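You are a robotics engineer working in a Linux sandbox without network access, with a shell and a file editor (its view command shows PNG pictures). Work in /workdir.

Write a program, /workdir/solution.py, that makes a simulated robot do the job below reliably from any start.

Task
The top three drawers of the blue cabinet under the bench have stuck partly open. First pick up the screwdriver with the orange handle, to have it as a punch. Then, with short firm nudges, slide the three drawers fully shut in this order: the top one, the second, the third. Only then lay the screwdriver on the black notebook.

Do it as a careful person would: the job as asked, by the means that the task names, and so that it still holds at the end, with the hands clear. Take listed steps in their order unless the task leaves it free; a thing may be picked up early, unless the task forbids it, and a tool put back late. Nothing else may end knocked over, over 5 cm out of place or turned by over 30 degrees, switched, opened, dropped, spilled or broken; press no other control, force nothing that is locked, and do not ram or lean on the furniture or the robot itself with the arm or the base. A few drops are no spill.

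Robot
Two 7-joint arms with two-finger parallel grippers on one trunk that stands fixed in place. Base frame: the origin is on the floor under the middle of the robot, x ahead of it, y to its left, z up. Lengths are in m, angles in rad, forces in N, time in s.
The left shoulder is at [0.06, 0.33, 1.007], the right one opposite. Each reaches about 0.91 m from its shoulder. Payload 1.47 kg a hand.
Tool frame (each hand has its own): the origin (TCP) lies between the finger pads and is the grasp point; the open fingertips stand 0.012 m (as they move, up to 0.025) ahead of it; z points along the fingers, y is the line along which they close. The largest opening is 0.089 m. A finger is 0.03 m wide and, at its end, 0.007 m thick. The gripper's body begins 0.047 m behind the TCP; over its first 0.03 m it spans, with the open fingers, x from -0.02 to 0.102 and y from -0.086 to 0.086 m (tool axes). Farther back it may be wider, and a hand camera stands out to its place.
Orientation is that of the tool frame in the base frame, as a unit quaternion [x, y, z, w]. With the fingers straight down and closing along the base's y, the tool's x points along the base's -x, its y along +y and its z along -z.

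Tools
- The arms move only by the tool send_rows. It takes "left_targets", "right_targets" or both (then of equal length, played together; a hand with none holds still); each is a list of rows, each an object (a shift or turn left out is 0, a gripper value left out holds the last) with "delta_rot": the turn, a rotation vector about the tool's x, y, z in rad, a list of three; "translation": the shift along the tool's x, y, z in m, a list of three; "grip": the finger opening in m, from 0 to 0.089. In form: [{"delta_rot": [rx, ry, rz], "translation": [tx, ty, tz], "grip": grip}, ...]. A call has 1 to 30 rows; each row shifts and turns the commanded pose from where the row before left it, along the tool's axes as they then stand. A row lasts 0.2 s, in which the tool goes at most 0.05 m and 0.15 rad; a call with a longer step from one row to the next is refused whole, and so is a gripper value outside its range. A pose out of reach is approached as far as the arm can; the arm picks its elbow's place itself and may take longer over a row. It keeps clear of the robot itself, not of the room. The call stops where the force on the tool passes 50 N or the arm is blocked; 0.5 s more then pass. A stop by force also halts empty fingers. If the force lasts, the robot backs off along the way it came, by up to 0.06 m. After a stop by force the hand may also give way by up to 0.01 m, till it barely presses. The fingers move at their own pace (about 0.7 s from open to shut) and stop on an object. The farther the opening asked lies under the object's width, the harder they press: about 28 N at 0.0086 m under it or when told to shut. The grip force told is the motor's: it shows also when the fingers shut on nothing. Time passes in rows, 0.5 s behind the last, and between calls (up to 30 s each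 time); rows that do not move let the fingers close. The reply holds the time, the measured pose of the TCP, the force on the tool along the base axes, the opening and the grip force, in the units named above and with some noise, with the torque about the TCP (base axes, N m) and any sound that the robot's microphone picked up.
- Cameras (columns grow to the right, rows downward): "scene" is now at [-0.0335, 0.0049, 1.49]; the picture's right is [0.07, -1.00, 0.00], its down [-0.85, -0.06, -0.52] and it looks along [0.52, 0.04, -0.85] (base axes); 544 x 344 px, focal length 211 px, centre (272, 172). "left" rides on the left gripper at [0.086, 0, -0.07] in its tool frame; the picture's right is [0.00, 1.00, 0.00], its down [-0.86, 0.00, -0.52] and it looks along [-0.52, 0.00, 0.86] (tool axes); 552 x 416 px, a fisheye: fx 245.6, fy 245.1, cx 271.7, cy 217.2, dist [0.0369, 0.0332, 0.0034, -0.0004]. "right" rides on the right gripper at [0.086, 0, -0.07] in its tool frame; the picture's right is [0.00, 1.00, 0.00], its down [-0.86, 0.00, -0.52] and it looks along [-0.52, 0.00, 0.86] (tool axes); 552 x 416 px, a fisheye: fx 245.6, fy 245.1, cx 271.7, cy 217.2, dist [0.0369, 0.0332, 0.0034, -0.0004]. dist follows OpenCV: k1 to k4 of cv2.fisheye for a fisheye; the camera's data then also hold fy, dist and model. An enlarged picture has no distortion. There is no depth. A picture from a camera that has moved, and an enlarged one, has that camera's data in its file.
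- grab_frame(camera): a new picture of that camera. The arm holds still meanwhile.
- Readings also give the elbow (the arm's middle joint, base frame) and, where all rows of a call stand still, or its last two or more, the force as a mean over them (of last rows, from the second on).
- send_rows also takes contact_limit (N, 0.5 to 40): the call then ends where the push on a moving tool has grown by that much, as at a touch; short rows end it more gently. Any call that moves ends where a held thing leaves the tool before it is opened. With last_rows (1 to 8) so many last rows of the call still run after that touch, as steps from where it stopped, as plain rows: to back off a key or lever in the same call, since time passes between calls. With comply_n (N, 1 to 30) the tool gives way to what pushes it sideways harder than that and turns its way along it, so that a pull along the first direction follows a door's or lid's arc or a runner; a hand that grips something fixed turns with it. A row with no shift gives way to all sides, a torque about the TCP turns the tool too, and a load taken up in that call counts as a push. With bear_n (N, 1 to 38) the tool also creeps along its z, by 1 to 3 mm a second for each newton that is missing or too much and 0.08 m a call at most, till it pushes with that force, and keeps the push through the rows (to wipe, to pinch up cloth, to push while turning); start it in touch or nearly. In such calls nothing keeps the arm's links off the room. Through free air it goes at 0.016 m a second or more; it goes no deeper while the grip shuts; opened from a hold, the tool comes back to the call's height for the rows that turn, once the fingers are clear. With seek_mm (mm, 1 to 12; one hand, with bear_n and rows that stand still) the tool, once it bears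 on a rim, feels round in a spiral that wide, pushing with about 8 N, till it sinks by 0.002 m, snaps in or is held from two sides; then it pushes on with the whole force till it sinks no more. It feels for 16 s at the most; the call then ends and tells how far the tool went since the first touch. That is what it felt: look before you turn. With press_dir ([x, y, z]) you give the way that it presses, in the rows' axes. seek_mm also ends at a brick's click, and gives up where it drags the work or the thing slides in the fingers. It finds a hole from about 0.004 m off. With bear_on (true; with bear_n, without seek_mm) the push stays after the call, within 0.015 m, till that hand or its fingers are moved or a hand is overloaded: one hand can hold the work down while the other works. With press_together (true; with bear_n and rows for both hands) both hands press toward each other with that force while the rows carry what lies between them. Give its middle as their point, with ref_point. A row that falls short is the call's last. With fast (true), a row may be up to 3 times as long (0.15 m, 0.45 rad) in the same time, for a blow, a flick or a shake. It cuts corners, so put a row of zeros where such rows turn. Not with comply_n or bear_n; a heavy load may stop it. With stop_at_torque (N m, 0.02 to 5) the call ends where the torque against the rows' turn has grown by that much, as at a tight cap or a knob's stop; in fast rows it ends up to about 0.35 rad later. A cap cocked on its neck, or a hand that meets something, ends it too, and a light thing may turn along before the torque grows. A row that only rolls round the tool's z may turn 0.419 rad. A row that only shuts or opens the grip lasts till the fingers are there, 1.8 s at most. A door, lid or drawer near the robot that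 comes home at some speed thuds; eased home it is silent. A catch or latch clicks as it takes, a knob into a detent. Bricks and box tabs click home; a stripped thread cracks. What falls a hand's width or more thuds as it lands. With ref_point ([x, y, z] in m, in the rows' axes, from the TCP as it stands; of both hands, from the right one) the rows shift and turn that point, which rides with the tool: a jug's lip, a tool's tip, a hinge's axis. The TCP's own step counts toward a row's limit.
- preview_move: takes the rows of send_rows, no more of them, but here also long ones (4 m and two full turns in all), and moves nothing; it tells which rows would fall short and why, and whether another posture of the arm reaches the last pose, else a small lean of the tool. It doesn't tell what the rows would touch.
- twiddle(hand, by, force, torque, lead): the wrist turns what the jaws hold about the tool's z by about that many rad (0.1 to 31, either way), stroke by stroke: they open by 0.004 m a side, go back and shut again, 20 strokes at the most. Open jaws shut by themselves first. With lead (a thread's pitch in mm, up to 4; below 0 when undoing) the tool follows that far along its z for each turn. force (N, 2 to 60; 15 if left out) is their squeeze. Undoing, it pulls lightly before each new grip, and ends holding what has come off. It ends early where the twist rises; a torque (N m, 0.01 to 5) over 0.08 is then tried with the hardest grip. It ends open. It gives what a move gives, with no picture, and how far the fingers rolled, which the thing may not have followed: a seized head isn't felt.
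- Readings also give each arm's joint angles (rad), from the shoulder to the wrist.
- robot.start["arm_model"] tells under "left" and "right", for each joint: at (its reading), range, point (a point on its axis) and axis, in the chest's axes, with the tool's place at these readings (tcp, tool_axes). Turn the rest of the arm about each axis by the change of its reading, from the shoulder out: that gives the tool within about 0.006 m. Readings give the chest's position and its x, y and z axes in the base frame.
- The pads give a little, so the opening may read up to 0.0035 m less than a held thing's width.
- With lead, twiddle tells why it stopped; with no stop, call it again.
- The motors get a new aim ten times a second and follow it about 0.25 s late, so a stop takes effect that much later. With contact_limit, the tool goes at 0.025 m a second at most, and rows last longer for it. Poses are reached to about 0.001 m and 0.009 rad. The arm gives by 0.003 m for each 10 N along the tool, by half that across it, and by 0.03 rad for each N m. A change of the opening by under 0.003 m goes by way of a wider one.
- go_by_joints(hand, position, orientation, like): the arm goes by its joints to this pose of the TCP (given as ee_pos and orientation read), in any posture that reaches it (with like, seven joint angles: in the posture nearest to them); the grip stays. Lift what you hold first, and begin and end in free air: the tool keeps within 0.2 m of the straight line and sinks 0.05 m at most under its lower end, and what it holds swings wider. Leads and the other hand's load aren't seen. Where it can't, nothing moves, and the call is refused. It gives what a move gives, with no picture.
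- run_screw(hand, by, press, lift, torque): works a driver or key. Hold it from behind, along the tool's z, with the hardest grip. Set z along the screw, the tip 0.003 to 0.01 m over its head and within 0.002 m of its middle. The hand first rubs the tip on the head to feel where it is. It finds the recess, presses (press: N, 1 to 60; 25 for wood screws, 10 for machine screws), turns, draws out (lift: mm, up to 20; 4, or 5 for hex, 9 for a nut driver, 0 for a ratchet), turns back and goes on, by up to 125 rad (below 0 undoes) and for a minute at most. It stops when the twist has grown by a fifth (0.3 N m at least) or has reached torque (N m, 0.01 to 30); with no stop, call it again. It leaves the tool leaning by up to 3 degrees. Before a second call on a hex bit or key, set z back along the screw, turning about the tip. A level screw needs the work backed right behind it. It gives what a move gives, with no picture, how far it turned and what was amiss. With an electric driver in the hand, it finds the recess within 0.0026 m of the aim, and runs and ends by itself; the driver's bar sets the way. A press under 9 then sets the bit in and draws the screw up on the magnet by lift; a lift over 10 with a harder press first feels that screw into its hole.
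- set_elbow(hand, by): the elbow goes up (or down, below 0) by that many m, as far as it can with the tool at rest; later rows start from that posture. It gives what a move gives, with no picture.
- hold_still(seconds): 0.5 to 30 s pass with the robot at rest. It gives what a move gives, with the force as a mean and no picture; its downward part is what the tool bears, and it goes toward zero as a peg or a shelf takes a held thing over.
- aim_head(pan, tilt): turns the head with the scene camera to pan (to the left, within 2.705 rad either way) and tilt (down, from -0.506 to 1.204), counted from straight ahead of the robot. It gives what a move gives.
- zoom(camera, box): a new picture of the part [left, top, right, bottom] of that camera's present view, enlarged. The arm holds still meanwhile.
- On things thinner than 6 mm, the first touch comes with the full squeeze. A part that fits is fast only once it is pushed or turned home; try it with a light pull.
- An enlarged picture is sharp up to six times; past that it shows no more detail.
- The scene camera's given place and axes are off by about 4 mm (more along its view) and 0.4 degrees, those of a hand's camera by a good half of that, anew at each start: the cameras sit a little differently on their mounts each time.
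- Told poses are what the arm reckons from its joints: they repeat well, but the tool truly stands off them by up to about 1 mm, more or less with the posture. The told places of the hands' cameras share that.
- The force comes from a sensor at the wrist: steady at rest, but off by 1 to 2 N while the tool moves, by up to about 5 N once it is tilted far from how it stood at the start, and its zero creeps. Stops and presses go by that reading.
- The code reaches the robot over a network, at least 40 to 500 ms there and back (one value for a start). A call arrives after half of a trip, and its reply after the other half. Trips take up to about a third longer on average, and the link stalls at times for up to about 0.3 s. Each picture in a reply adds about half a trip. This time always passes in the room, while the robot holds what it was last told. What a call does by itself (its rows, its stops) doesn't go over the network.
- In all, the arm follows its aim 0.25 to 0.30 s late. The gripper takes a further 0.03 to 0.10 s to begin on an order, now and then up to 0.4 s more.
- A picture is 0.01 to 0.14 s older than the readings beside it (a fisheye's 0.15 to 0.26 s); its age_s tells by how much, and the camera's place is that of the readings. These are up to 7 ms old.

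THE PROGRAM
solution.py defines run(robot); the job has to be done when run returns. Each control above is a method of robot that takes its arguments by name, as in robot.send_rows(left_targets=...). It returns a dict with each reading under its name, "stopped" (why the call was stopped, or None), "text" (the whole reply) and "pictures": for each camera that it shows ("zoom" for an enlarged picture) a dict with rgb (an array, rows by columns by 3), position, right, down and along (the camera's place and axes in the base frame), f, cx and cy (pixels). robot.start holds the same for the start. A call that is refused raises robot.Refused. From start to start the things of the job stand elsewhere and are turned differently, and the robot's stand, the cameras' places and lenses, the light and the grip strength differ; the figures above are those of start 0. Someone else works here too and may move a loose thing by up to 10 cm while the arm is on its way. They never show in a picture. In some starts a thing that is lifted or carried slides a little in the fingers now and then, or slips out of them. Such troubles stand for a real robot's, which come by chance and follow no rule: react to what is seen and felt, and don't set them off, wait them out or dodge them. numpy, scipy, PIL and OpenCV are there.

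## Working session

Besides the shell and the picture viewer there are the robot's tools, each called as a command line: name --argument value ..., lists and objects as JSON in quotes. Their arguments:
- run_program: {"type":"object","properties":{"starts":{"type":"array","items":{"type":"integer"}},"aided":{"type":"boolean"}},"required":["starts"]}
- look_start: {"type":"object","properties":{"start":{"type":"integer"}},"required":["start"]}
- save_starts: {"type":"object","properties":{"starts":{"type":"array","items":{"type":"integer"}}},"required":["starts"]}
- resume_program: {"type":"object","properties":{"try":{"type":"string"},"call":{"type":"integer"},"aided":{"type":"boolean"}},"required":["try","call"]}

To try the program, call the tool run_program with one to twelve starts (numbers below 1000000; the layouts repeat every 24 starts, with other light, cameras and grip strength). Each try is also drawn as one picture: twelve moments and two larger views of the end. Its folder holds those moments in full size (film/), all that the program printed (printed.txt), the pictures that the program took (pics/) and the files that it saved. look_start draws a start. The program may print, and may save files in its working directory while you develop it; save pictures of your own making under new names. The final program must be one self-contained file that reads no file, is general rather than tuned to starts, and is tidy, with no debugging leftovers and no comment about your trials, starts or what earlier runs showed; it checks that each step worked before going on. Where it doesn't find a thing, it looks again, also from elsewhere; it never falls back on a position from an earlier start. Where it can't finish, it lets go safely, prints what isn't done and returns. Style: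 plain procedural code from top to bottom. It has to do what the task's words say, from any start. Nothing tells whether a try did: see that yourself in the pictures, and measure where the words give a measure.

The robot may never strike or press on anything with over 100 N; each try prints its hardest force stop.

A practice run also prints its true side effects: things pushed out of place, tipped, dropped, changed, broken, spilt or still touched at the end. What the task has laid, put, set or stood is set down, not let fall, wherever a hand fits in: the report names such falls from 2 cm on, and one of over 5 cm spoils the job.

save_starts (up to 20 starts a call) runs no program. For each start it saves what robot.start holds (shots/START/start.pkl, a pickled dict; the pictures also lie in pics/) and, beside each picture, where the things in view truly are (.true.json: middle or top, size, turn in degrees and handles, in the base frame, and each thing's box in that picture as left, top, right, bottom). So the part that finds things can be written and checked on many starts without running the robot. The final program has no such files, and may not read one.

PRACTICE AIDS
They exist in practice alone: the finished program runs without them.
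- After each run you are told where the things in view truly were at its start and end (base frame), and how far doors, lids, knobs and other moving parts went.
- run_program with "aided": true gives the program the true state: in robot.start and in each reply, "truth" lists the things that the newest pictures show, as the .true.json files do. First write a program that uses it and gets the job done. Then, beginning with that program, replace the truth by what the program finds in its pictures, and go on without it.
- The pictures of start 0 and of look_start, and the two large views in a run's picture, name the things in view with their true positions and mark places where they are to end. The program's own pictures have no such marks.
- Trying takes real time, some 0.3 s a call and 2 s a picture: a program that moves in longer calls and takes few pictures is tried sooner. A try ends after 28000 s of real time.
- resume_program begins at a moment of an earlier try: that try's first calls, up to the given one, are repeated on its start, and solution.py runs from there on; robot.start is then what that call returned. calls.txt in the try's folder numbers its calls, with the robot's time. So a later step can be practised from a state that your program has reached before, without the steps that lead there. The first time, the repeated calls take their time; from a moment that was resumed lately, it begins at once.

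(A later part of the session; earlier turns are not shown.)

```bash
cd /workdir && cat build.sh && wc -l src/*.py && cat src/a_model.py
```

```text
#!/bin/sh
cd /workdir
cat src/a_model.py src/b_see.py src/c_plan.py src/d_move.py src/e_steps.py > solution.py
[ "$1" = dev ] && cat src/z_dev.py >> solution.py
python3 -c "import ast;ast.parse(open('solution.py').read())"; wc -l solution.py
  290 src/a_model.py
  258 src/b_see.py
  311 src/c_plan.py
   72 src/d_move.py
  290 src/e_steps.py
   27 src/k.py
   80 src/z_dev.py
 1328 total
"""Nudge three drawers shut with a screwdriver's tip, then lay the screwdriver on the notebook.

Bench frame: u runs from the bench's front edge into the bench, v along that edge to the left
from the middle of the cabinet, z up from the floor. The screwdriver's pose is a pair: the middle
of its grip and the unit vector toward its tip. Its `hold` is that pair in the tool frame.
"""
import itertools

import cv2
import numpy as np
from scipy import ndimage
from scipy.optimize import minimize
from scipy.signal import find_peaks
from scipy.spatial.transform import Rotation

HANDS = ("left", "right")
OTHER = {"left": "right", "right": "left"}
UP = np.array([0.0, 0.0, 1.0])

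# Sizes of the furniture and of the things, in m.
BENCH_TOP = 0.90
DRAWERS = ("top", "second", "third")
LIP_MIDDLE = (0.7365, 0.6645, 0.5925)  # height of the front lip of each drawer's pull
LIP_SHUT = 0.021  # how far a shut drawer's lip lies behind the bench's edge
LIP_TALL, PULL_DEEP, PULL_LONG, CABINET_WIDE = 0.018, 0.034, 0.57, 0.63
BOOK_LONG, BOOK_WIDE, BOOK_THICK = 0.21, 0.155, 0.013
TIP, MIDDLE, BUTT = 0.158, 0.056, -0.045  # along the screwdriver, from the middle of its grip
REST_HEIGHT, REST_PITCH = 0.015, 0.065  # it lies with its axis this high and its tip a little down
HANDLE_PARTS = (  # orange or not, and the outline as (place along the axis, radius)
    (True, ((-0.045, 0.0088), (-0.0435, 0.0116), (-0.040, 0.0152), (-0.035, 0.0158), (-0.0284, 0.0164))),
    (False, ((-0.0284, 0.0164), (-0.012, 0.0163), (0.004, 0.0164), (0.018, 0.0148), (0.0322, 0.0118))),
    (True, ((0.0322, 0.0118), (0.046, 0.0128), (0.0518, 0.013), (0.0553, 0.0112), (0.0568, 0.0058))),
)

WIDEST_GAP, WIDE_GAP, NARROW_GAP = 0.080, 0.060, 0.045  # finger openings round the handle
HELD_GAP = (0.022, 0.039)  # readings that mean the handle is between the fingers
FINGER_AHEAD = 0.0245  # fingertips ahead of the TCP when they hold the handle
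FINGER_WIDE = 0.03
CAMERA = np.array([0.086, 0.0, -0.07])  # in the tool frame
WRIST_BEHIND, WRIST_REACH = 0.28, 0.72  # a rough test of reach
LEANS = (0.0, -0.17, 0.17, -0.3, 0.3)  # rolls of the hand about the lying screwdriver
HOVER = 0.09  # approaches begin this far back along the fingers
NUDGE, DRAW_BACK, STAND_OFF = 0.025, 0.010, 0.018
EASE = 0.008  # the nudges end this far short of home, and a light touch does the rest
MIN_CLEAR, GOOD_CLEAR = 0.008, 0.035
REGRASP = 8.0  # cost of setting the screwdriver down for a new grasp, on the scale of the planner's dislikes


class Stuck(Exception):
    """The job cannot go on."""


class Setback(Exception):
    """A step did not work out; the job goes on from a fresh look."""


# ---------------------------------------------------------------- geometry

def unit(vector):
    return vector / np.linalg.norm(vector, axis=-1, keepdims=True)


def heading(yaw, pitch=0.0):
    """Unit vectors at a yaw about the vertical and a pitch below the level."""
    yaw, pitch = np.broadcast_arrays(yaw, pitch)
    return np.stack([np.cos(yaw) * np.cos(pitch), np.sin(yaw) * np.cos(pitch), -np.sin(pitch)], -1)


def yaw_of(vector):
    return np.arctan2(vector[..., 1], vector[..., 0])


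def level_axes(yaw):
    return Rotation.from_euler("z", yaw).as_matrix()


def wrap(angle):
    return (angle + np.pi) % (2 * np.pi) - np.pi


def combinations(*values):
    """All combinations of the values, as one array for each argument."""
    return np.array(list(itertools.product(*values)), float).T


def from_bench(job, u, v, z):
    return job["origin"] + np.stack(np.broadcast_arrays(u, v, z), -1) @ level_axes(job["yaw"]).T


def to_bench(job, points):
    return (points - job["origin"]) @ level_axes(job["yaw"])


def tip_of(pose):
    return pose[0] + TIP * pose[1]


def hand_rotation(hold_axis, axis, roll):
    """Tool orientations that lay the held axis along `axis`, rolled about it from fingers-down."""
    level = unit(np.cross(UP, axis)) * -np.sign(hold_axis[0])
    roll = np.asarray(roll)[..., None]
    closing = level * np.cos(roll) + np.cross(axis, level) * np.sin(roll)
    across = unit(np.array([0.0, 1.0, 0.0]) - hold_axis[1] * hold_axis)
    in_tool = np.array([hold_axis, across, np.cross(hold_axis, across)])
    return np.stack(np.broadcast_arrays(axis, closing, np.cross(axis, closing)), -1) @ in_tool


# ---------------------------------------------------------------- the arms

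def build_arm(start, hand):
    """Joint axes in the base frame, and balls (link, centre, radius) that enclose the links."""
    model = start["arm_model"][hand]
    chest, turn = np.array(start["chest position"]), np.array(start["chest axes"]).T
    point, axis = np.array(model["point"]) @ turn.T + chest, unit(np.array(model["axis"]) @ turn.T)
    tool = Rotation.from_matrix(turn @ np.array(model["tool_axes"]).T).as_matrix()
    shoulder, elbow, wrist, flange = point[[1, 3, 4, 6]]
    knee = wrist + (elbow - wrist) @ axis[4] * axis[4]
    crown = flange + (wrist - flange) @ tool[:, 2] * tool[:, 2]
    balls = [(0, shoulder - drop * UP, 0.06) for drop in (0.0, 0.08, 0.16, 0.23)]
    balls += [(2, shoulder + part * (elbow - shoulder), 0.055) for part in (0.55, 0.8, 1.0)]
    balls += [(3, knee + part * (wrist - knee), 0.05) for part in (0.15, 0.3, 0.45)]
    balls += [(5, wrist, 0.045), (5, crown, 0.05), (5, (crown + flange) / 2, 0.045), (5, flange, 0.042)]
    for side in (-1, 1):
        balls += [(1, shoulder + part * (point[2] - shoulder) + side * 0.07 * axis[1], 0.055) for part in (0, 0.35)]
        balls += [(3, centre + side * 0.06 * axis[3], 0.05) for centre in (elbow, knee)]
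        balls += [(4, knee + part * (wrist - knee) + side * wide * axis[5], 0.043)
                  for part, wide in ((0.6, 0.02), (0.8, 0.04), (1.0, 0.05))]
    link, centre, radius = map(np.array, zip(*sorted(balls, key=lambda ball: ball[0])))
    return {"at": np.array(model["at"]), "range": np.array(model["range"]), "point": point, "axis": axis,
            "skew": [np.cross(np.eye(3), a) for a in axis], "tcp": turn @ model["tcp"] + chest, "tool": tool,
            "link": link, "centre": centre, "radius": radius}


def link_poses(arm, joints):
    """Rotation and shift of each link away from the model's posture, for any array of postures."""
    turn, shift, poses = np.eye(3), np.zeros(3), []
    for j, skew in enumerate(arm["skew"]):
        angle = (joints[..., j] - arm["at"][j])[..., None, None]
        after = turn @ (np.eye(3) + np.sin(angle) * skew + (1 - np.cos(angle)) * (skew @ skew))
        turn, shift = after, shift + (turn - after) @ arm["point"][j]
        poses.append((turn, shift))
    return poses


def tool_pose(arm, joints):
    turn, shift = link_poses(arm, joints)[-1]
    return turn @ arm["tcp"] + shift, turn @ arm["tool"]


def converge(arm, joints, position, rotation, steps):
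    """Least-motion inverse kinematics from the given postures; also tells which of them arrived."""
    for _ in range(steps):
        poses = link_poses(arm, joints)
        tcp, now = poses[-1][0] @ arm["tcp"] + poses[-1][1], poses[-1][0] @ arm["tool"]
        axes = np.stack([turn @ a for (turn, _), a in zip(poses, arm["axis"])], -2)
        pivots = np.stack([turn @ p + shift for (turn, shift), p in zip(poses, arm["point"])], -2)
        rates = np.concatenate([np.cross(axes, tcp[..., None, :] - pivots), 0.3 * axes], -1)
        error = np.concatenate([position - tcp, 0.15 * np.cross(now, rotation, axis=-2).sum(-1)], -1)
        step = (rates @ np.linalg.solve(rates.swapaxes(-1, -2) @ rates + 2e-4 * np.eye(6), error[..., None]))[..., 0]
        joints = joints + step / np.maximum(1, np.abs(step).max(-1, keepdims=True) / 0.5)
    facing = (now * rotation).sum((-1, -2)) > 2.9
    return joints, facing & (np.linalg.norm(error, axis=-1) < 0.002)


def postures(arm, position, rotation):
    """For each pose, several postures that reach it, with the elbow up and swung to either side."""
    swing = np.array([0.0, -0.6, 0.6, -1.2, 1.2])
    joints = np.tile([0.0, 0.5, 0.0, 1.7, 0.0, 1.1, 0.0], (len(position), len(swing), 1))
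    position, rotation = position[:, None], rotation[:, None]
    joints[..., 0] = yaw_of(position - arm["point"][0]) * arm["axis"][0][2] + swing
    joints[..., 2] = -swing
    twist = tool_pose(arm, joints)[1].swapaxes(-1, -2) @ rotation
    joints[..., 6] = (np.arctan2(twist[..., 1, 0] - twist[..., 0, 1], twist[..., 0, 0] + twist[..., 1, 1])
                      * (arm["axis"][6] @ arm["tool"][:, 2]))
    joints, reached = converge(arm, joints, position, rotation, 14)
    return wrap(joints), reached


def hand_balls(gap, hold=None):
    """Balls round a hand and what it holds, in the tool frame: x, y, z, radius, and 1 for a part that may touch."""
    balls = [(0, 0, -0.10, 0.036, 0), (0, 0, -0.068, 0.026, 0), (-0.047, 0, -0.088, 0.024, 0),
             (-0.047, 0, -0.11, 0.024, 0), (0.093, 0, -0.081, 0.022, 0), (0.062, 0, -0.10, 0.014, 0)]
    for side in (-1, 1):
        balls += [(0, side * 0.048, -0.165, 0.018, 0), (0, side * 0.02, -0.135, 0.04, 0),
                  (0, side * 0.025, -0.10, 0.036, 0), (0, side * 0.03, -0.068, 0.026, 0),
                  (0, side * (gap / 2 + 0.028), -0.05, 0.02, 0), (0, side * (gap / 2 + 0.01), -0.022, 0.018, 0)]
        balls += [(x, side * (gap / 2 - 0.001), z, 0.01, 1) for x in (-0.008, 0.008) for z in (-0.002, 0.014)]
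    if hold is not None:
        balls += [(*(hold[0] + along * hold[1]), 0.018, 1) for along in (-0.03, -0.005, 0.02, 0.043)]
        balls += [(*(hold[0] + along * hold[1]), 0.004, 1) for along in np.linspace(0.07, TIP - 0.003, 5)]
    return np.array(balls)


def arm_centres(arm, joints):
    poses = link_poses(arm, joints)
    return np.concatenate([arm["centre"][arm["link"] == j] @ turn.swapaxes(-1, -2) + shift[..., None, :]
                           for j, (turn, shift) in enumerate(poses[:6])], -2)


def hand_centres(balls, position, rotation):
    return balls[:, :3] @ rotation.swapaxes(-1, -2) + position[..., None, :]


def joints_now(job, hand):
    return np.array(job["reading"][hand + "_joint angles"])


def pose_now(job, hand):
    reading = job["reading"]
    return np.array(reading[hand + "_ee_pos"]), Rotation.from_quat(reading[hand + "_orientation"]).as_matrix()


def balls_now(job, hand):
    return hand_balls(job["reading"][hand + "_finger_gap"], job["hold"] if job["holder"] == hand else None)


def body_now(job, hand):
    """Centres and radii of the balls round a whole arm as it stands."""
    arm, balls = job["arms"][hand], balls_now(job, hand)
    return (np.vstack([arm_centres(arm, joints_now(job, hand)), hand_centres(balls, *pose_now(job, hand))]),
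            np.concatenate([arm["radius"], balls[:, 3]]))


# ---------------------------------------------------------------- the room

def obstacles(job, touch=(), openings=None):
    """Boxes to keep clear of, as (origin, axes, low corner, high corner, whether tips may touch it)."""
    robot, bench = (np.zeros(3), np.eye(3)), (job["origin"], level_axes(job["yaw"]))
    boxes = [("stand", *robot, (-0.14, -0.465, 0.68), (0.163, 0.465, 0.74)),
             ("stand", *robot, (-0.09, -0.09, 0.0), (0.09, 0.09, 0.68)),
             ("mast", *robot, (-0.14, -0.035, 0.74), (-0.065, 0.035, 1.45)),
             ("head", *robot, (-0.16, -0.08, 1.42), (0.02, 0.08, 1.58)),
             ("cabinet", *bench, (LIP_SHUT, -3, 0.0), (3, 3, 0.82)),
             ("bench", *bench, (0.0, -3, 0.82), (3, 3, BENCH_TOP)),
             ("console", *bench, (0.279, 0.18, BENCH_TOP), (3, 0.54, 0.955)),
             ("stop button", *bench, (0.298, 0.21, BENCH_TOP), (3, 0.26, 0.992)),
             ("gauge", *bench, (0.29, 0.04, BENCH_TOP), (3, 0.15, 0.945)),
             ("gauge", *bench, (0.32, 0.055, BENCH_TOP), (3, 0.135, 1.12)),
             ("scale and buttons", *bench, (0.28, -3, BENCH_TOP), (3, 3, 0.925)),
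             ("bath", *bench, (0.285, -0.41, BENCH_TOP), (3, -0.22, 0.965)),
             ("bath's knobs", *bench, (0.298, -0.42, BENCH_TOP), (3, -0.21, 0.978)),
             ("console's knobs", *bench, (0.298, 0.18, BENCH_TOP), (3, 0.54, 0.978)),
             ("bath", *bench, (0.335, -3, BENCH_TOP), (3, -0.2, 1.06)),
             ("console", *bench, (0.335, 0.04, BENCH_TOP), (3, 3, 1.06)),
             ("bottles", *bench, (0.42, -3, BENCH_TOP), (3, 3, 1.2)),
             ("blower", *bench, (0.27, -3, BENCH_TOP), (3, -0.46, 1.16)),
             ("wall", *bench, (0.28, 0.66, BENCH_TOP), (3, 3, 3)),
             ("wall", *bench, (0.48, -3, BENCH_TOP), (3, 3, 3))]
    for name, height, opening in zip(DRAWERS, LIP_MIDDLE, job["openings"] if openings is None else openings):
        boxes.append((name, *bench, (LIP_SHUT - opening, -CABINET_WIDE / 2, height - 0.057),
                      (0.1, CABINET_WIDE / 2, height + 0.014)))
    if job["book"] is not None:
        boxes.append(("notebook", job["book"][0], level_axes(job["book"][1]),
                      (-BOOK_LONG / 2, -BOOK_WIDE / 2, -BOOK_THICK), (BOOK_LONG / 2, BOOK_WIDE / 2, 0.0)))
    if not touch:
        boxes.append(("loose things", *bench, (0.0, -3, BENCH_TOP), (3, 3, BENCH_TOP + 0.04)))
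    return [(origin, axes, np.array(low), np.array(high), name in touch) for name, origin, axes, low, high in boxes]


def box_clearance(boxes, centres, radii, may_touch):
    least = np.full(centres.shape[:-2], np.inf)
    for origin, axes, low, high, touchable in boxes:
        local = (centres.reshape(-1, 3) - origin) @ axes
        outside = local - np.clip(local, low, high)
        distance = np.sqrt(np.einsum("ij,ij->i", outside, outside)).reshape(centres.shape[:-1]) - radii
        least = np.minimum(least, (distance + touchable * may_touch).min(-1))
    return least


def ball_clearance(centres, radii, others, other_radii):
    squares = ((centres ** 2).sum(-1)[..., None] + (others ** 2).sum(-1)[..., None, :]
               - 2 * centres @ others.swapaxes(-1, -2))
    return (np.sqrt(np.abs(squares)) - radii[:, None] - other_radii).min((-1, -2))


def clearance(job, hand, joints, balls, boxes, other_arm=True):
    """Least distance of an arm in these postures from the room, from itself and from the other arm."""
    arm = job["arms"][hand]
    centres = np.concatenate([arm_centres(arm, joints), hand_centres(balls, *tool_pose(arm, joints))], -2)
    radii = np.concatenate([arm["radius"], balls[:, 3]])
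    may_touch = np.concatenate([np.zeros(len(arm["radius"])), balls[:, 4]])
    shoulder, upper, inner, wrist = np.searchsorted(arm["link"], [1, 2, 3, 4])
    # The shoulder cannot get out of the way, so it is allowed nearer to the room.
    room_radii = radii - (np.arange(len(radii)) < upper) * (GOOD_CLEAR - MIN_CLEAR)
    least = np.minimum(box_clearance(boxes, centres[..., shoulder:, :], room_radii[shoulder:], may_touch[shoulder:]),
                       ball_clearance(centres[..., wrist:, :], radii[wrist:], centres[..., :inner, :], radii[:inner]))
    others, other_radii = (part if other_arm else part[:shoulder] for part in body_now(job, OTHER[hand]))
    return np.minimum(least, ball_clearance(centres, radii, others, other_radii) - 0.02)
```

```bash
cd /workdir && cat src/b_see.py
```

```text
# ---------------------------------------------------------------- seeing

def project(picture, points):
    """Pixels of points in a hand's fisheye picture, and their angles off its axis."""
    offset = points - picture["position"]
    x, y, z = offset @ picture["right"], offset @ picture["down"], offset @ picture["along"]
    radius = np.hypot(x, y) + 1e-9
    angle = np.arctan2(radius, z)
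    scale = angle * np.polyval([*picture["dist"][::-1], 1], angle ** 2) / radius
    return np.stack([picture["cx"] + picture["f"] * scale * x, picture["cy"] + picture["fy"] * scale * y], -1), angle


def sample(job, picture, image, points):
    """What `image` shows at a grid of points; NaN where they are out of view or behind the robot."""
    pixels, angle = project(picture, points)
    values = cv2.remap(image.astype(np.float32), pixels.astype(np.float32), None, cv2.INTER_LINEAR,
                       borderValue=float("nan"))
    centres, radii = (np.concatenate(parts) for parts in zip(*(body_now(job, hand) for hand in HANDS)))
    offset = centres - picture["position"]
    distance = np.linalg.norm(offset, axis=1)
    ahead = (distance > 0.05) & (distance > radii) & (offset @ picture["along"] > 0)
    cosines = unit(points - picture["position"]) @ unit(offset[ahead]).T
    hidden = (cosines > np.sqrt(1 - (radii[ahead] / distance[ahead]) ** 2)).any(-1)
    values[hidden | (angle > 1.08)] = np.nan
    return values


def log_colours(picture):
    """Logarithms of red, green and blue, with the picture's colour cast taken out."""
    colours = np.log(cv2.GaussianBlur(picture["rgb"].astype(np.float32), (0, 0), 0.6) + 6)
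    grey = colours.mean(-1, keepdims=True)
    lit = (grey[..., 0] > np.percentile(grey, 50)) & (picture["rgb"].max(-1) < 252)
    return colours - np.median((colours - grey)[lit], axis=0)


def blueness(picture):
    red, _, blue = np.moveaxis(log_colours(picture), -1, 0)
    return ((blue - red > 0.4) & (red < np.log(75))).astype(np.float32)


def orangeness(picture):
    red, green, blue = np.moveaxis(log_colours(picture), -1, 0)
    hue_fits = (red - green > 0.45 * (green - blue)) & (green - blue > 0.2 * (red - green)) & (red > np.log(35))
    pale = np.clip((red - np.log(110)) / 0.5, 0, 1)
    return np.clip((red - blue) / (0.5 - 0.25 * pale) * 2 - 1.5, 0, 1) * hue_fits


def known_mean(values, axis):
    return np.nansum(values, axis) / np.maximum(np.isfinite(values).sum(axis), 1)


def find_bench(job, pictures):
    """Set the bench frame by the longest straight step from dark to bright at the height of the bench top."""
    cell = 0.004
    x, y = np.meshgrid(np.arange(-0.4, 1.4, cell), np.arange(-1.2, 1.2, cell), indexing="ij")
    plans = [sample(job, picture, log_colours(picture).mean(-1), np.stack([x, y, np.full_like(x, BENCH_TOP)], -1))
             for picture in pictures]
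    u, v = np.meshgrid(np.arange(0.2, 0.95, cell), np.arange(-0.9, 0.9, 0.012), indexing="ij")
    best = (0.0, 0.0, 0.0)
    for yaw in np.radians(np.arange(-75, 75.1, 1.0)):
        rows = ((u * np.cos(yaw) - v * np.sin(yaw) - x[0, 0]) / cell).astype(np.float32)
        columns = ((u * np.sin(yaw) + v * np.cos(yaw) - y[0, 0]) / cell).astype(np.float32)
        strips = np.array([cv2.remap(plan, columns, rows, cv2.INTER_LINEAR, borderValue=float("nan"))
                           for plan in plans])
        steps = np.nansum(np.clip(strips[:, 4:] - strips[:, :-4], -0.6, 0.6), (0, 2))
        best = max(best, (steps.max(), yaw, u[np.argmax(steps) + 2, 0]))
    job["yaw"], job["origin"] = best[1], best[2] * heading(best[1])
    if not refine_edge(job, pictures):
        return False
    u, v = np.meshgrid(np.arange(-0.16, -0.01, cell), np.arange(-1.0, 1.0, cell), indexing="ij")
    blue = sum(np.nan_to_num(sample(job, picture, blueness(picture), from_bench(job, u + 0.06, v, LIP_MIDDLE[0])))
               for picture in pictures)
    cover = ndimage.uniform_filter1d(np.minimum(blue.sum(0), 3) / 3, int(CABINET_WIDE / cell))
    job["origin"] = from_bench(job, 0.0, np.median(v[0, cover > cover.max() - 0.02]), 0.0)
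    return cover.max() > 0.4


def refine_edge(job, pictures):
    """Fit the bench frame closely to the edge of the bench top."""
    u, v = np.meshgrid(np.arange(-0.02, 0.0205, 0.001), np.arange(-0.6, 0.6, 0.01), indexing="ij")
    found = []
    for picture in pictures:
        light = sample(job, picture, picture["rgb"].mean(-1), from_bench(job, u, v, BENCH_TOP))
        for profile, along in zip(light.T, v[0]):
            if np.isfinite(profile).all() and profile[-8:].mean() > 1.5 * profile[:12].mean():
                slope = ndimage.gaussian_filter1d(profile, 1.5, order=1)
                weight = np.maximum(slope - 0.6 * slope.max(), 0)
                found.append((along, weight @ u[:, 0] / weight.sum()))
    if len(found) < 25:
        return False
    along, depth = np.array(found).T
    weight = np.ones(len(found))
    for _ in range(6):
        slope, offset = np.polyfit(along, depth, 1, w=weight)
        weight = 1 / np.hypot(1, (depth - slope * along - offset) / 0.001)
    job["origin"], job["yaw"] = from_bench(job, offset, 0.0, 0.0), job["yaw"] - np.arctan(slope)
    return True


def find_openings(job, picture):
    """How far each drawer stands out, from the front edges of the silver pulls under the bench; None if unclear."""
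    eye_u, _, eye_z = to_bench(job, picture["position"])
    slopes = np.arange((0.05 - eye_u) / (eye_z - 0.775), (-0.2 - eye_u) / (eye_z - 0.55), -0.001)
    slope, v = np.meshgrid(slopes, np.linspace(-0.22, 0.22, 45), indexing="ij")
    points, colours = from_bench(job, eye_u + slope * (eye_z - 0.66), v, 0.66), log_colours(picture)
    red, blue = (sample(job, picture, colours[..., channel], points) for channel in (0, 2))
    seen = np.isfinite(red).sum(1) >= 5
    if seen.mean() < 0.7:
        return None
    red, blue = (np.interp(np.arange(len(seen)), np.flatnonzero(seen), np.nanmedian(rows[seen], 1))
                 for rows in (red, blue))
    edges = find_peaks(-ndimage.gaussian_filter1d(red, 3, order=1), height=0.008)[0]
    edges, openings = edges[red[edges] > red.max() - 1.7], []
    for height in LIP_MIDDLE:
        places = eye_u + slopes * (eye_z - height - LIP_TALL / 2)
        for edge in edges[places[edges] < LIP_SHUT + 0.006]:
            pull = (places > places[edge]) & (places < places[edge] + 0.6 * PULL_DEEP)
            if (blue - red)[pull].max() < 0.3 and red[pull].min() > red[edge] - 0.8:
                break
        else:
            return None
        openings.append(LIP_SHUT - places[edge])
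        edges = edges[places[edges] < places[edge] - 0.6 * PULL_DEEP]
    return np.array(openings)


def centre_cabinet(job, picture, opening):
    """Move the bench frame along the edge to the middle of the top pull, where silver lies before blue."""
    cell, lip, top = 0.003, LIP_SHUT - opening, LIP_MIDDLE[0] + LIP_TALL / 2
    u, v = np.meshgrid(np.linspace(0.008, 0.026, 5), np.arange(-0.6, 0.6, cell), indexing="ij")
    red = log_colours(picture)[..., 0]
    step = known_mean(sample(job, picture, red, from_bench(job, lip + u, v, top))
                      - sample(job, picture, red, from_bench(job, lip + PULL_DEEP + u, v, top)), 0)
    cover = ndimage.uniform_filter1d(np.clip(step, 0, 0.8) / 0.8, int(PULL_LONG / cell))
    job["origin"] = from_bench(job, 0.0, v[0, np.argmax(cover)], 0.0)
    return cover.max() > 0.75


def find_notebook(job, picture):
    """Middle of the top and yaw of the long side of the dark rectangle on the bench; None if unseen."""
    cell, top = 0.004, BENCH_TOP + BOOK_THICK
    grey = log_colours(picture).mean(-1)
    u, v = np.meshgrid(np.arange(-0.06, 0.34, cell), np.arange(-0.85, 0.85, cell), indexing="ij")
    plan = sample(job, picture, grey, from_bench(job, u, v, top - BOOK_THICK / 2))
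    plan[(u < 0.0) | (u > 0.265)] = np.nan
    side, along = np.repeat([[1, 0], [0, 1], [-1, 0], [0, -1]], 16, axis=0), np.tile(np.linspace(-0.9, 0.9, 16), 4)
    outline = (side + along[:, None] * side[:, ::-1]) * [BOOK_LONG / 2, BOOK_WIDE / 2]

    def contrast(middle, yaw, reach):
        turn = level_axes(yaw)[:2, :2]
        inside, outside = (ndimage.map_coordinates(
            plan, np.moveaxis((middle[..., None, :] + (outline + way * reach * side) @ turn.T - [u[0, 0], v[0, 0]])
                              / cell, -1, 0), order=1, cval=np.nan) for way in (-1, 1))
        return np.clip(outside - inside, -0.45, 0.45) / 0.45

    middles = np.stack([u, v], -1)[25:75:2, ::2].reshape(-1, 2)
    scores = [(np.nansum(contrast(middles, yaw, 0.012), -1), yaw) for yaw in np.radians(np.arange(0, 180, 6))]
    score, yaw = max(scores, key=lambda pair: pair[0].max())
    start = np.array([*middles[np.argmax(score)], yaw])
    fit = minimize(lambda pose: -np.nansum(contrast(pose[:2], pose[2], 0.005)), start, method="Nelder-Mead",
                   options={"initial_simplex": np.vstack([start, start + np.diag([0.006, 0.006, 0.06])])}).x
    edges = contrast(fit[:2], fit[2], 0.009).reshape(4, -1)
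    plain = np.nansum(edges, 1) > 4
    if np.nansum(edges) < 22 or np.nanmean(edges) < 0.65 or not (plain[::2].any() and plain[1::2].any()):
        return None
    return from_bench(job, fit[0], fit[1], top), job["yaw"] + fit[2]


def fit_handle(picture, pose_of, starts, steps):
    """Fit a drawing of the handle to the orange in a picture.

    Gives the pose, the shares of the drawn butt and collar that lie on orange, and the area that fits.
    """
    ring = np.linspace(0, 2 * np.pi, 20, endpoint=False)[:, None, None]
    along, radius = np.array([outline for _, outline in HANDLE_PARTS]).reshape(-1, 2).T[..., None]

    def outlines(values):
        middle, axis = pose_of(values)
        across = unit(np.cross(axis, picture["position"] - middle))
        points = middle + along * axis + radius * (np.cos(ring) * across + np.sin(ring) * np.cross(axis, across))
        pixels = project(picture, points)[0].swapaxes(0, 1).reshape(len(HANDLE_PARTS), -1, 2)
        distances = np.abs(along.reshape(len(HANDLE_PARTS), -1).mean(1) - (picture["position"] - middle) @ axis)
        return pixels, np.argsort(-distances)

    corners = np.concatenate([outlines(start)[0].reshape(-1, 2) for start in starts])
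    size = np.ptp(corners, axis=0)
    low, scale = corners.min(0) - 0.2 * size.max(), 300 / size.max()
    shape = tuple(int(n) for n in (size + 0.4 * size.max()) * scale)
    gain = cv2.warpAffine(2 * orangeness(picture).astype(np.float32) - 1,
                          np.column_stack([scale * np.eye(2), -scale * low]), shape)

    def drawing(values):
        pixels, far_to_near = outlines(values)
        canvas = np.zeros(gain.shape, np.uint8)
        for part in far_to_near:
            hull = cv2.convexHull(np.round(np.clip((pixels[part] - low) * scale, -2000, 2000) * 16).astype(np.int32))
            cv2.fillConvexPoly(canvas, hull, int(part + 1) * HANDLE_PARTS[part][0], shift=4)
        return canvas

    def misfit(values):
        canvas = drawing(values)
        return -cv2.mean(gain, canvas)[0] * cv2.countNonZero(canvas)

    def descend(start, reach):
        simplex = np.vstack([start, start + reach * np.diag(steps)])
        return minimize(misfit, start, method="Nelder-Mead",
                        options={"initial_simplex": simplex, "xatol": 2e-4, "fatol": 3, "maxfev": 300}).x

    best = descend(min((descend(start, 1) for start in sorted(starts, key=misfit)[:3]), key=misfit), -0.5)
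    canvas = drawing(best)
    shares = [(gain[canvas == label] > 0).sum() / max((canvas == label).sum(), 1) for label in (1, 3)]
    return pose_of(best), shares, -misfit(best) / scale ** 2


def on_notebook(job, point, margin=0.0):
    local = (point - job["book"][0]) @ level_axes(job["book"][1])
    return (np.abs(local[..., :2]) < np.array([BOOK_LONG, BOOK_WIDE]) / 2 - margin).all(-1)


def fit_lying(job, picture, middle, yaw):
    """Fit the handle as it lies on the bench or the notebook, beginning at this place and yaw."""
    height = BENCH_TOP + REST_HEIGHT + BOOK_THICK * on_notebook(job, middle)
    return fit_handle(picture, lambda values: (np.array([*values[:2], height]), heading(values[2], REST_PITCH)),
                      [np.array([*middle[:2], yaw])], [0.004, 0.004, 0.06])


def find_screwdriver(job, picture):
    """Pose of the screwdriver lying on the bench, from its two orange ends; None if unseen."""
    cell = 0.002
    u, v = np.meshgrid(np.arange(-0.05, 0.36, cell), np.arange(-0.85, 0.85, cell), indexing="ij")
    points = from_bench(job, u, v, BENCH_TOP + REST_HEIGHT)
    labels, count = ndimage.label(np.nan_to_num(sample(job, picture, orangeness(picture), points)) > 0.5)
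    spots = [points[labels == label].mean(0) for label in range(1, count + 1)
             if 5e-5 < (labels == label).sum() * cell ** 2 < 4e-3]
    best = (0.0, None)
    for butt, collar in itertools.permutations(spots, 2):
        if 0.055 < np.linalg.norm(collar - butt) < 0.12:
            pose, shares, area = fit_lying(job, picture, 0.55 * butt + 0.45 * collar, yaw_of(collar - butt))
            if min(shares) > 0.35 and max(shares) > 0.7 and area > best[0]:
                best = (area, pose)
    return best[1]


def find_hold(job, picture, hand, guess):
    """The screwdriver's pose in the tool frame, seen by the hand that holds it; None if unseen."""
    position, rotation = pose_now(job, hand)
    way = np.sign(guess[1][0])

    def pose_of(values):
        axis = unit(np.array([way * np.cos(values[3]), values[4], np.sin(values[3])]))
        return position + rotation @ values[:3], rotation @ axis

    starts = [np.array([*(guess[0] + slide * guess[1]), np.arcsin(guess[1][2]) + pitch, guess[1][1]])
              for slide in (-0.016, -0.008, 0, 0.008, 0.016) for pitch in np.linspace(-0.6, 0.6, 9)]
    (middle, axis), shares, _ = fit_handle(picture, pose_of, starts, [0.003, 0.002, 0.003, 0.05, 0.02])
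    if max(shares) < 0.75:
        return None
    return (middle - position) @ rotation * [1, 0, 1], axis @ rotation
```

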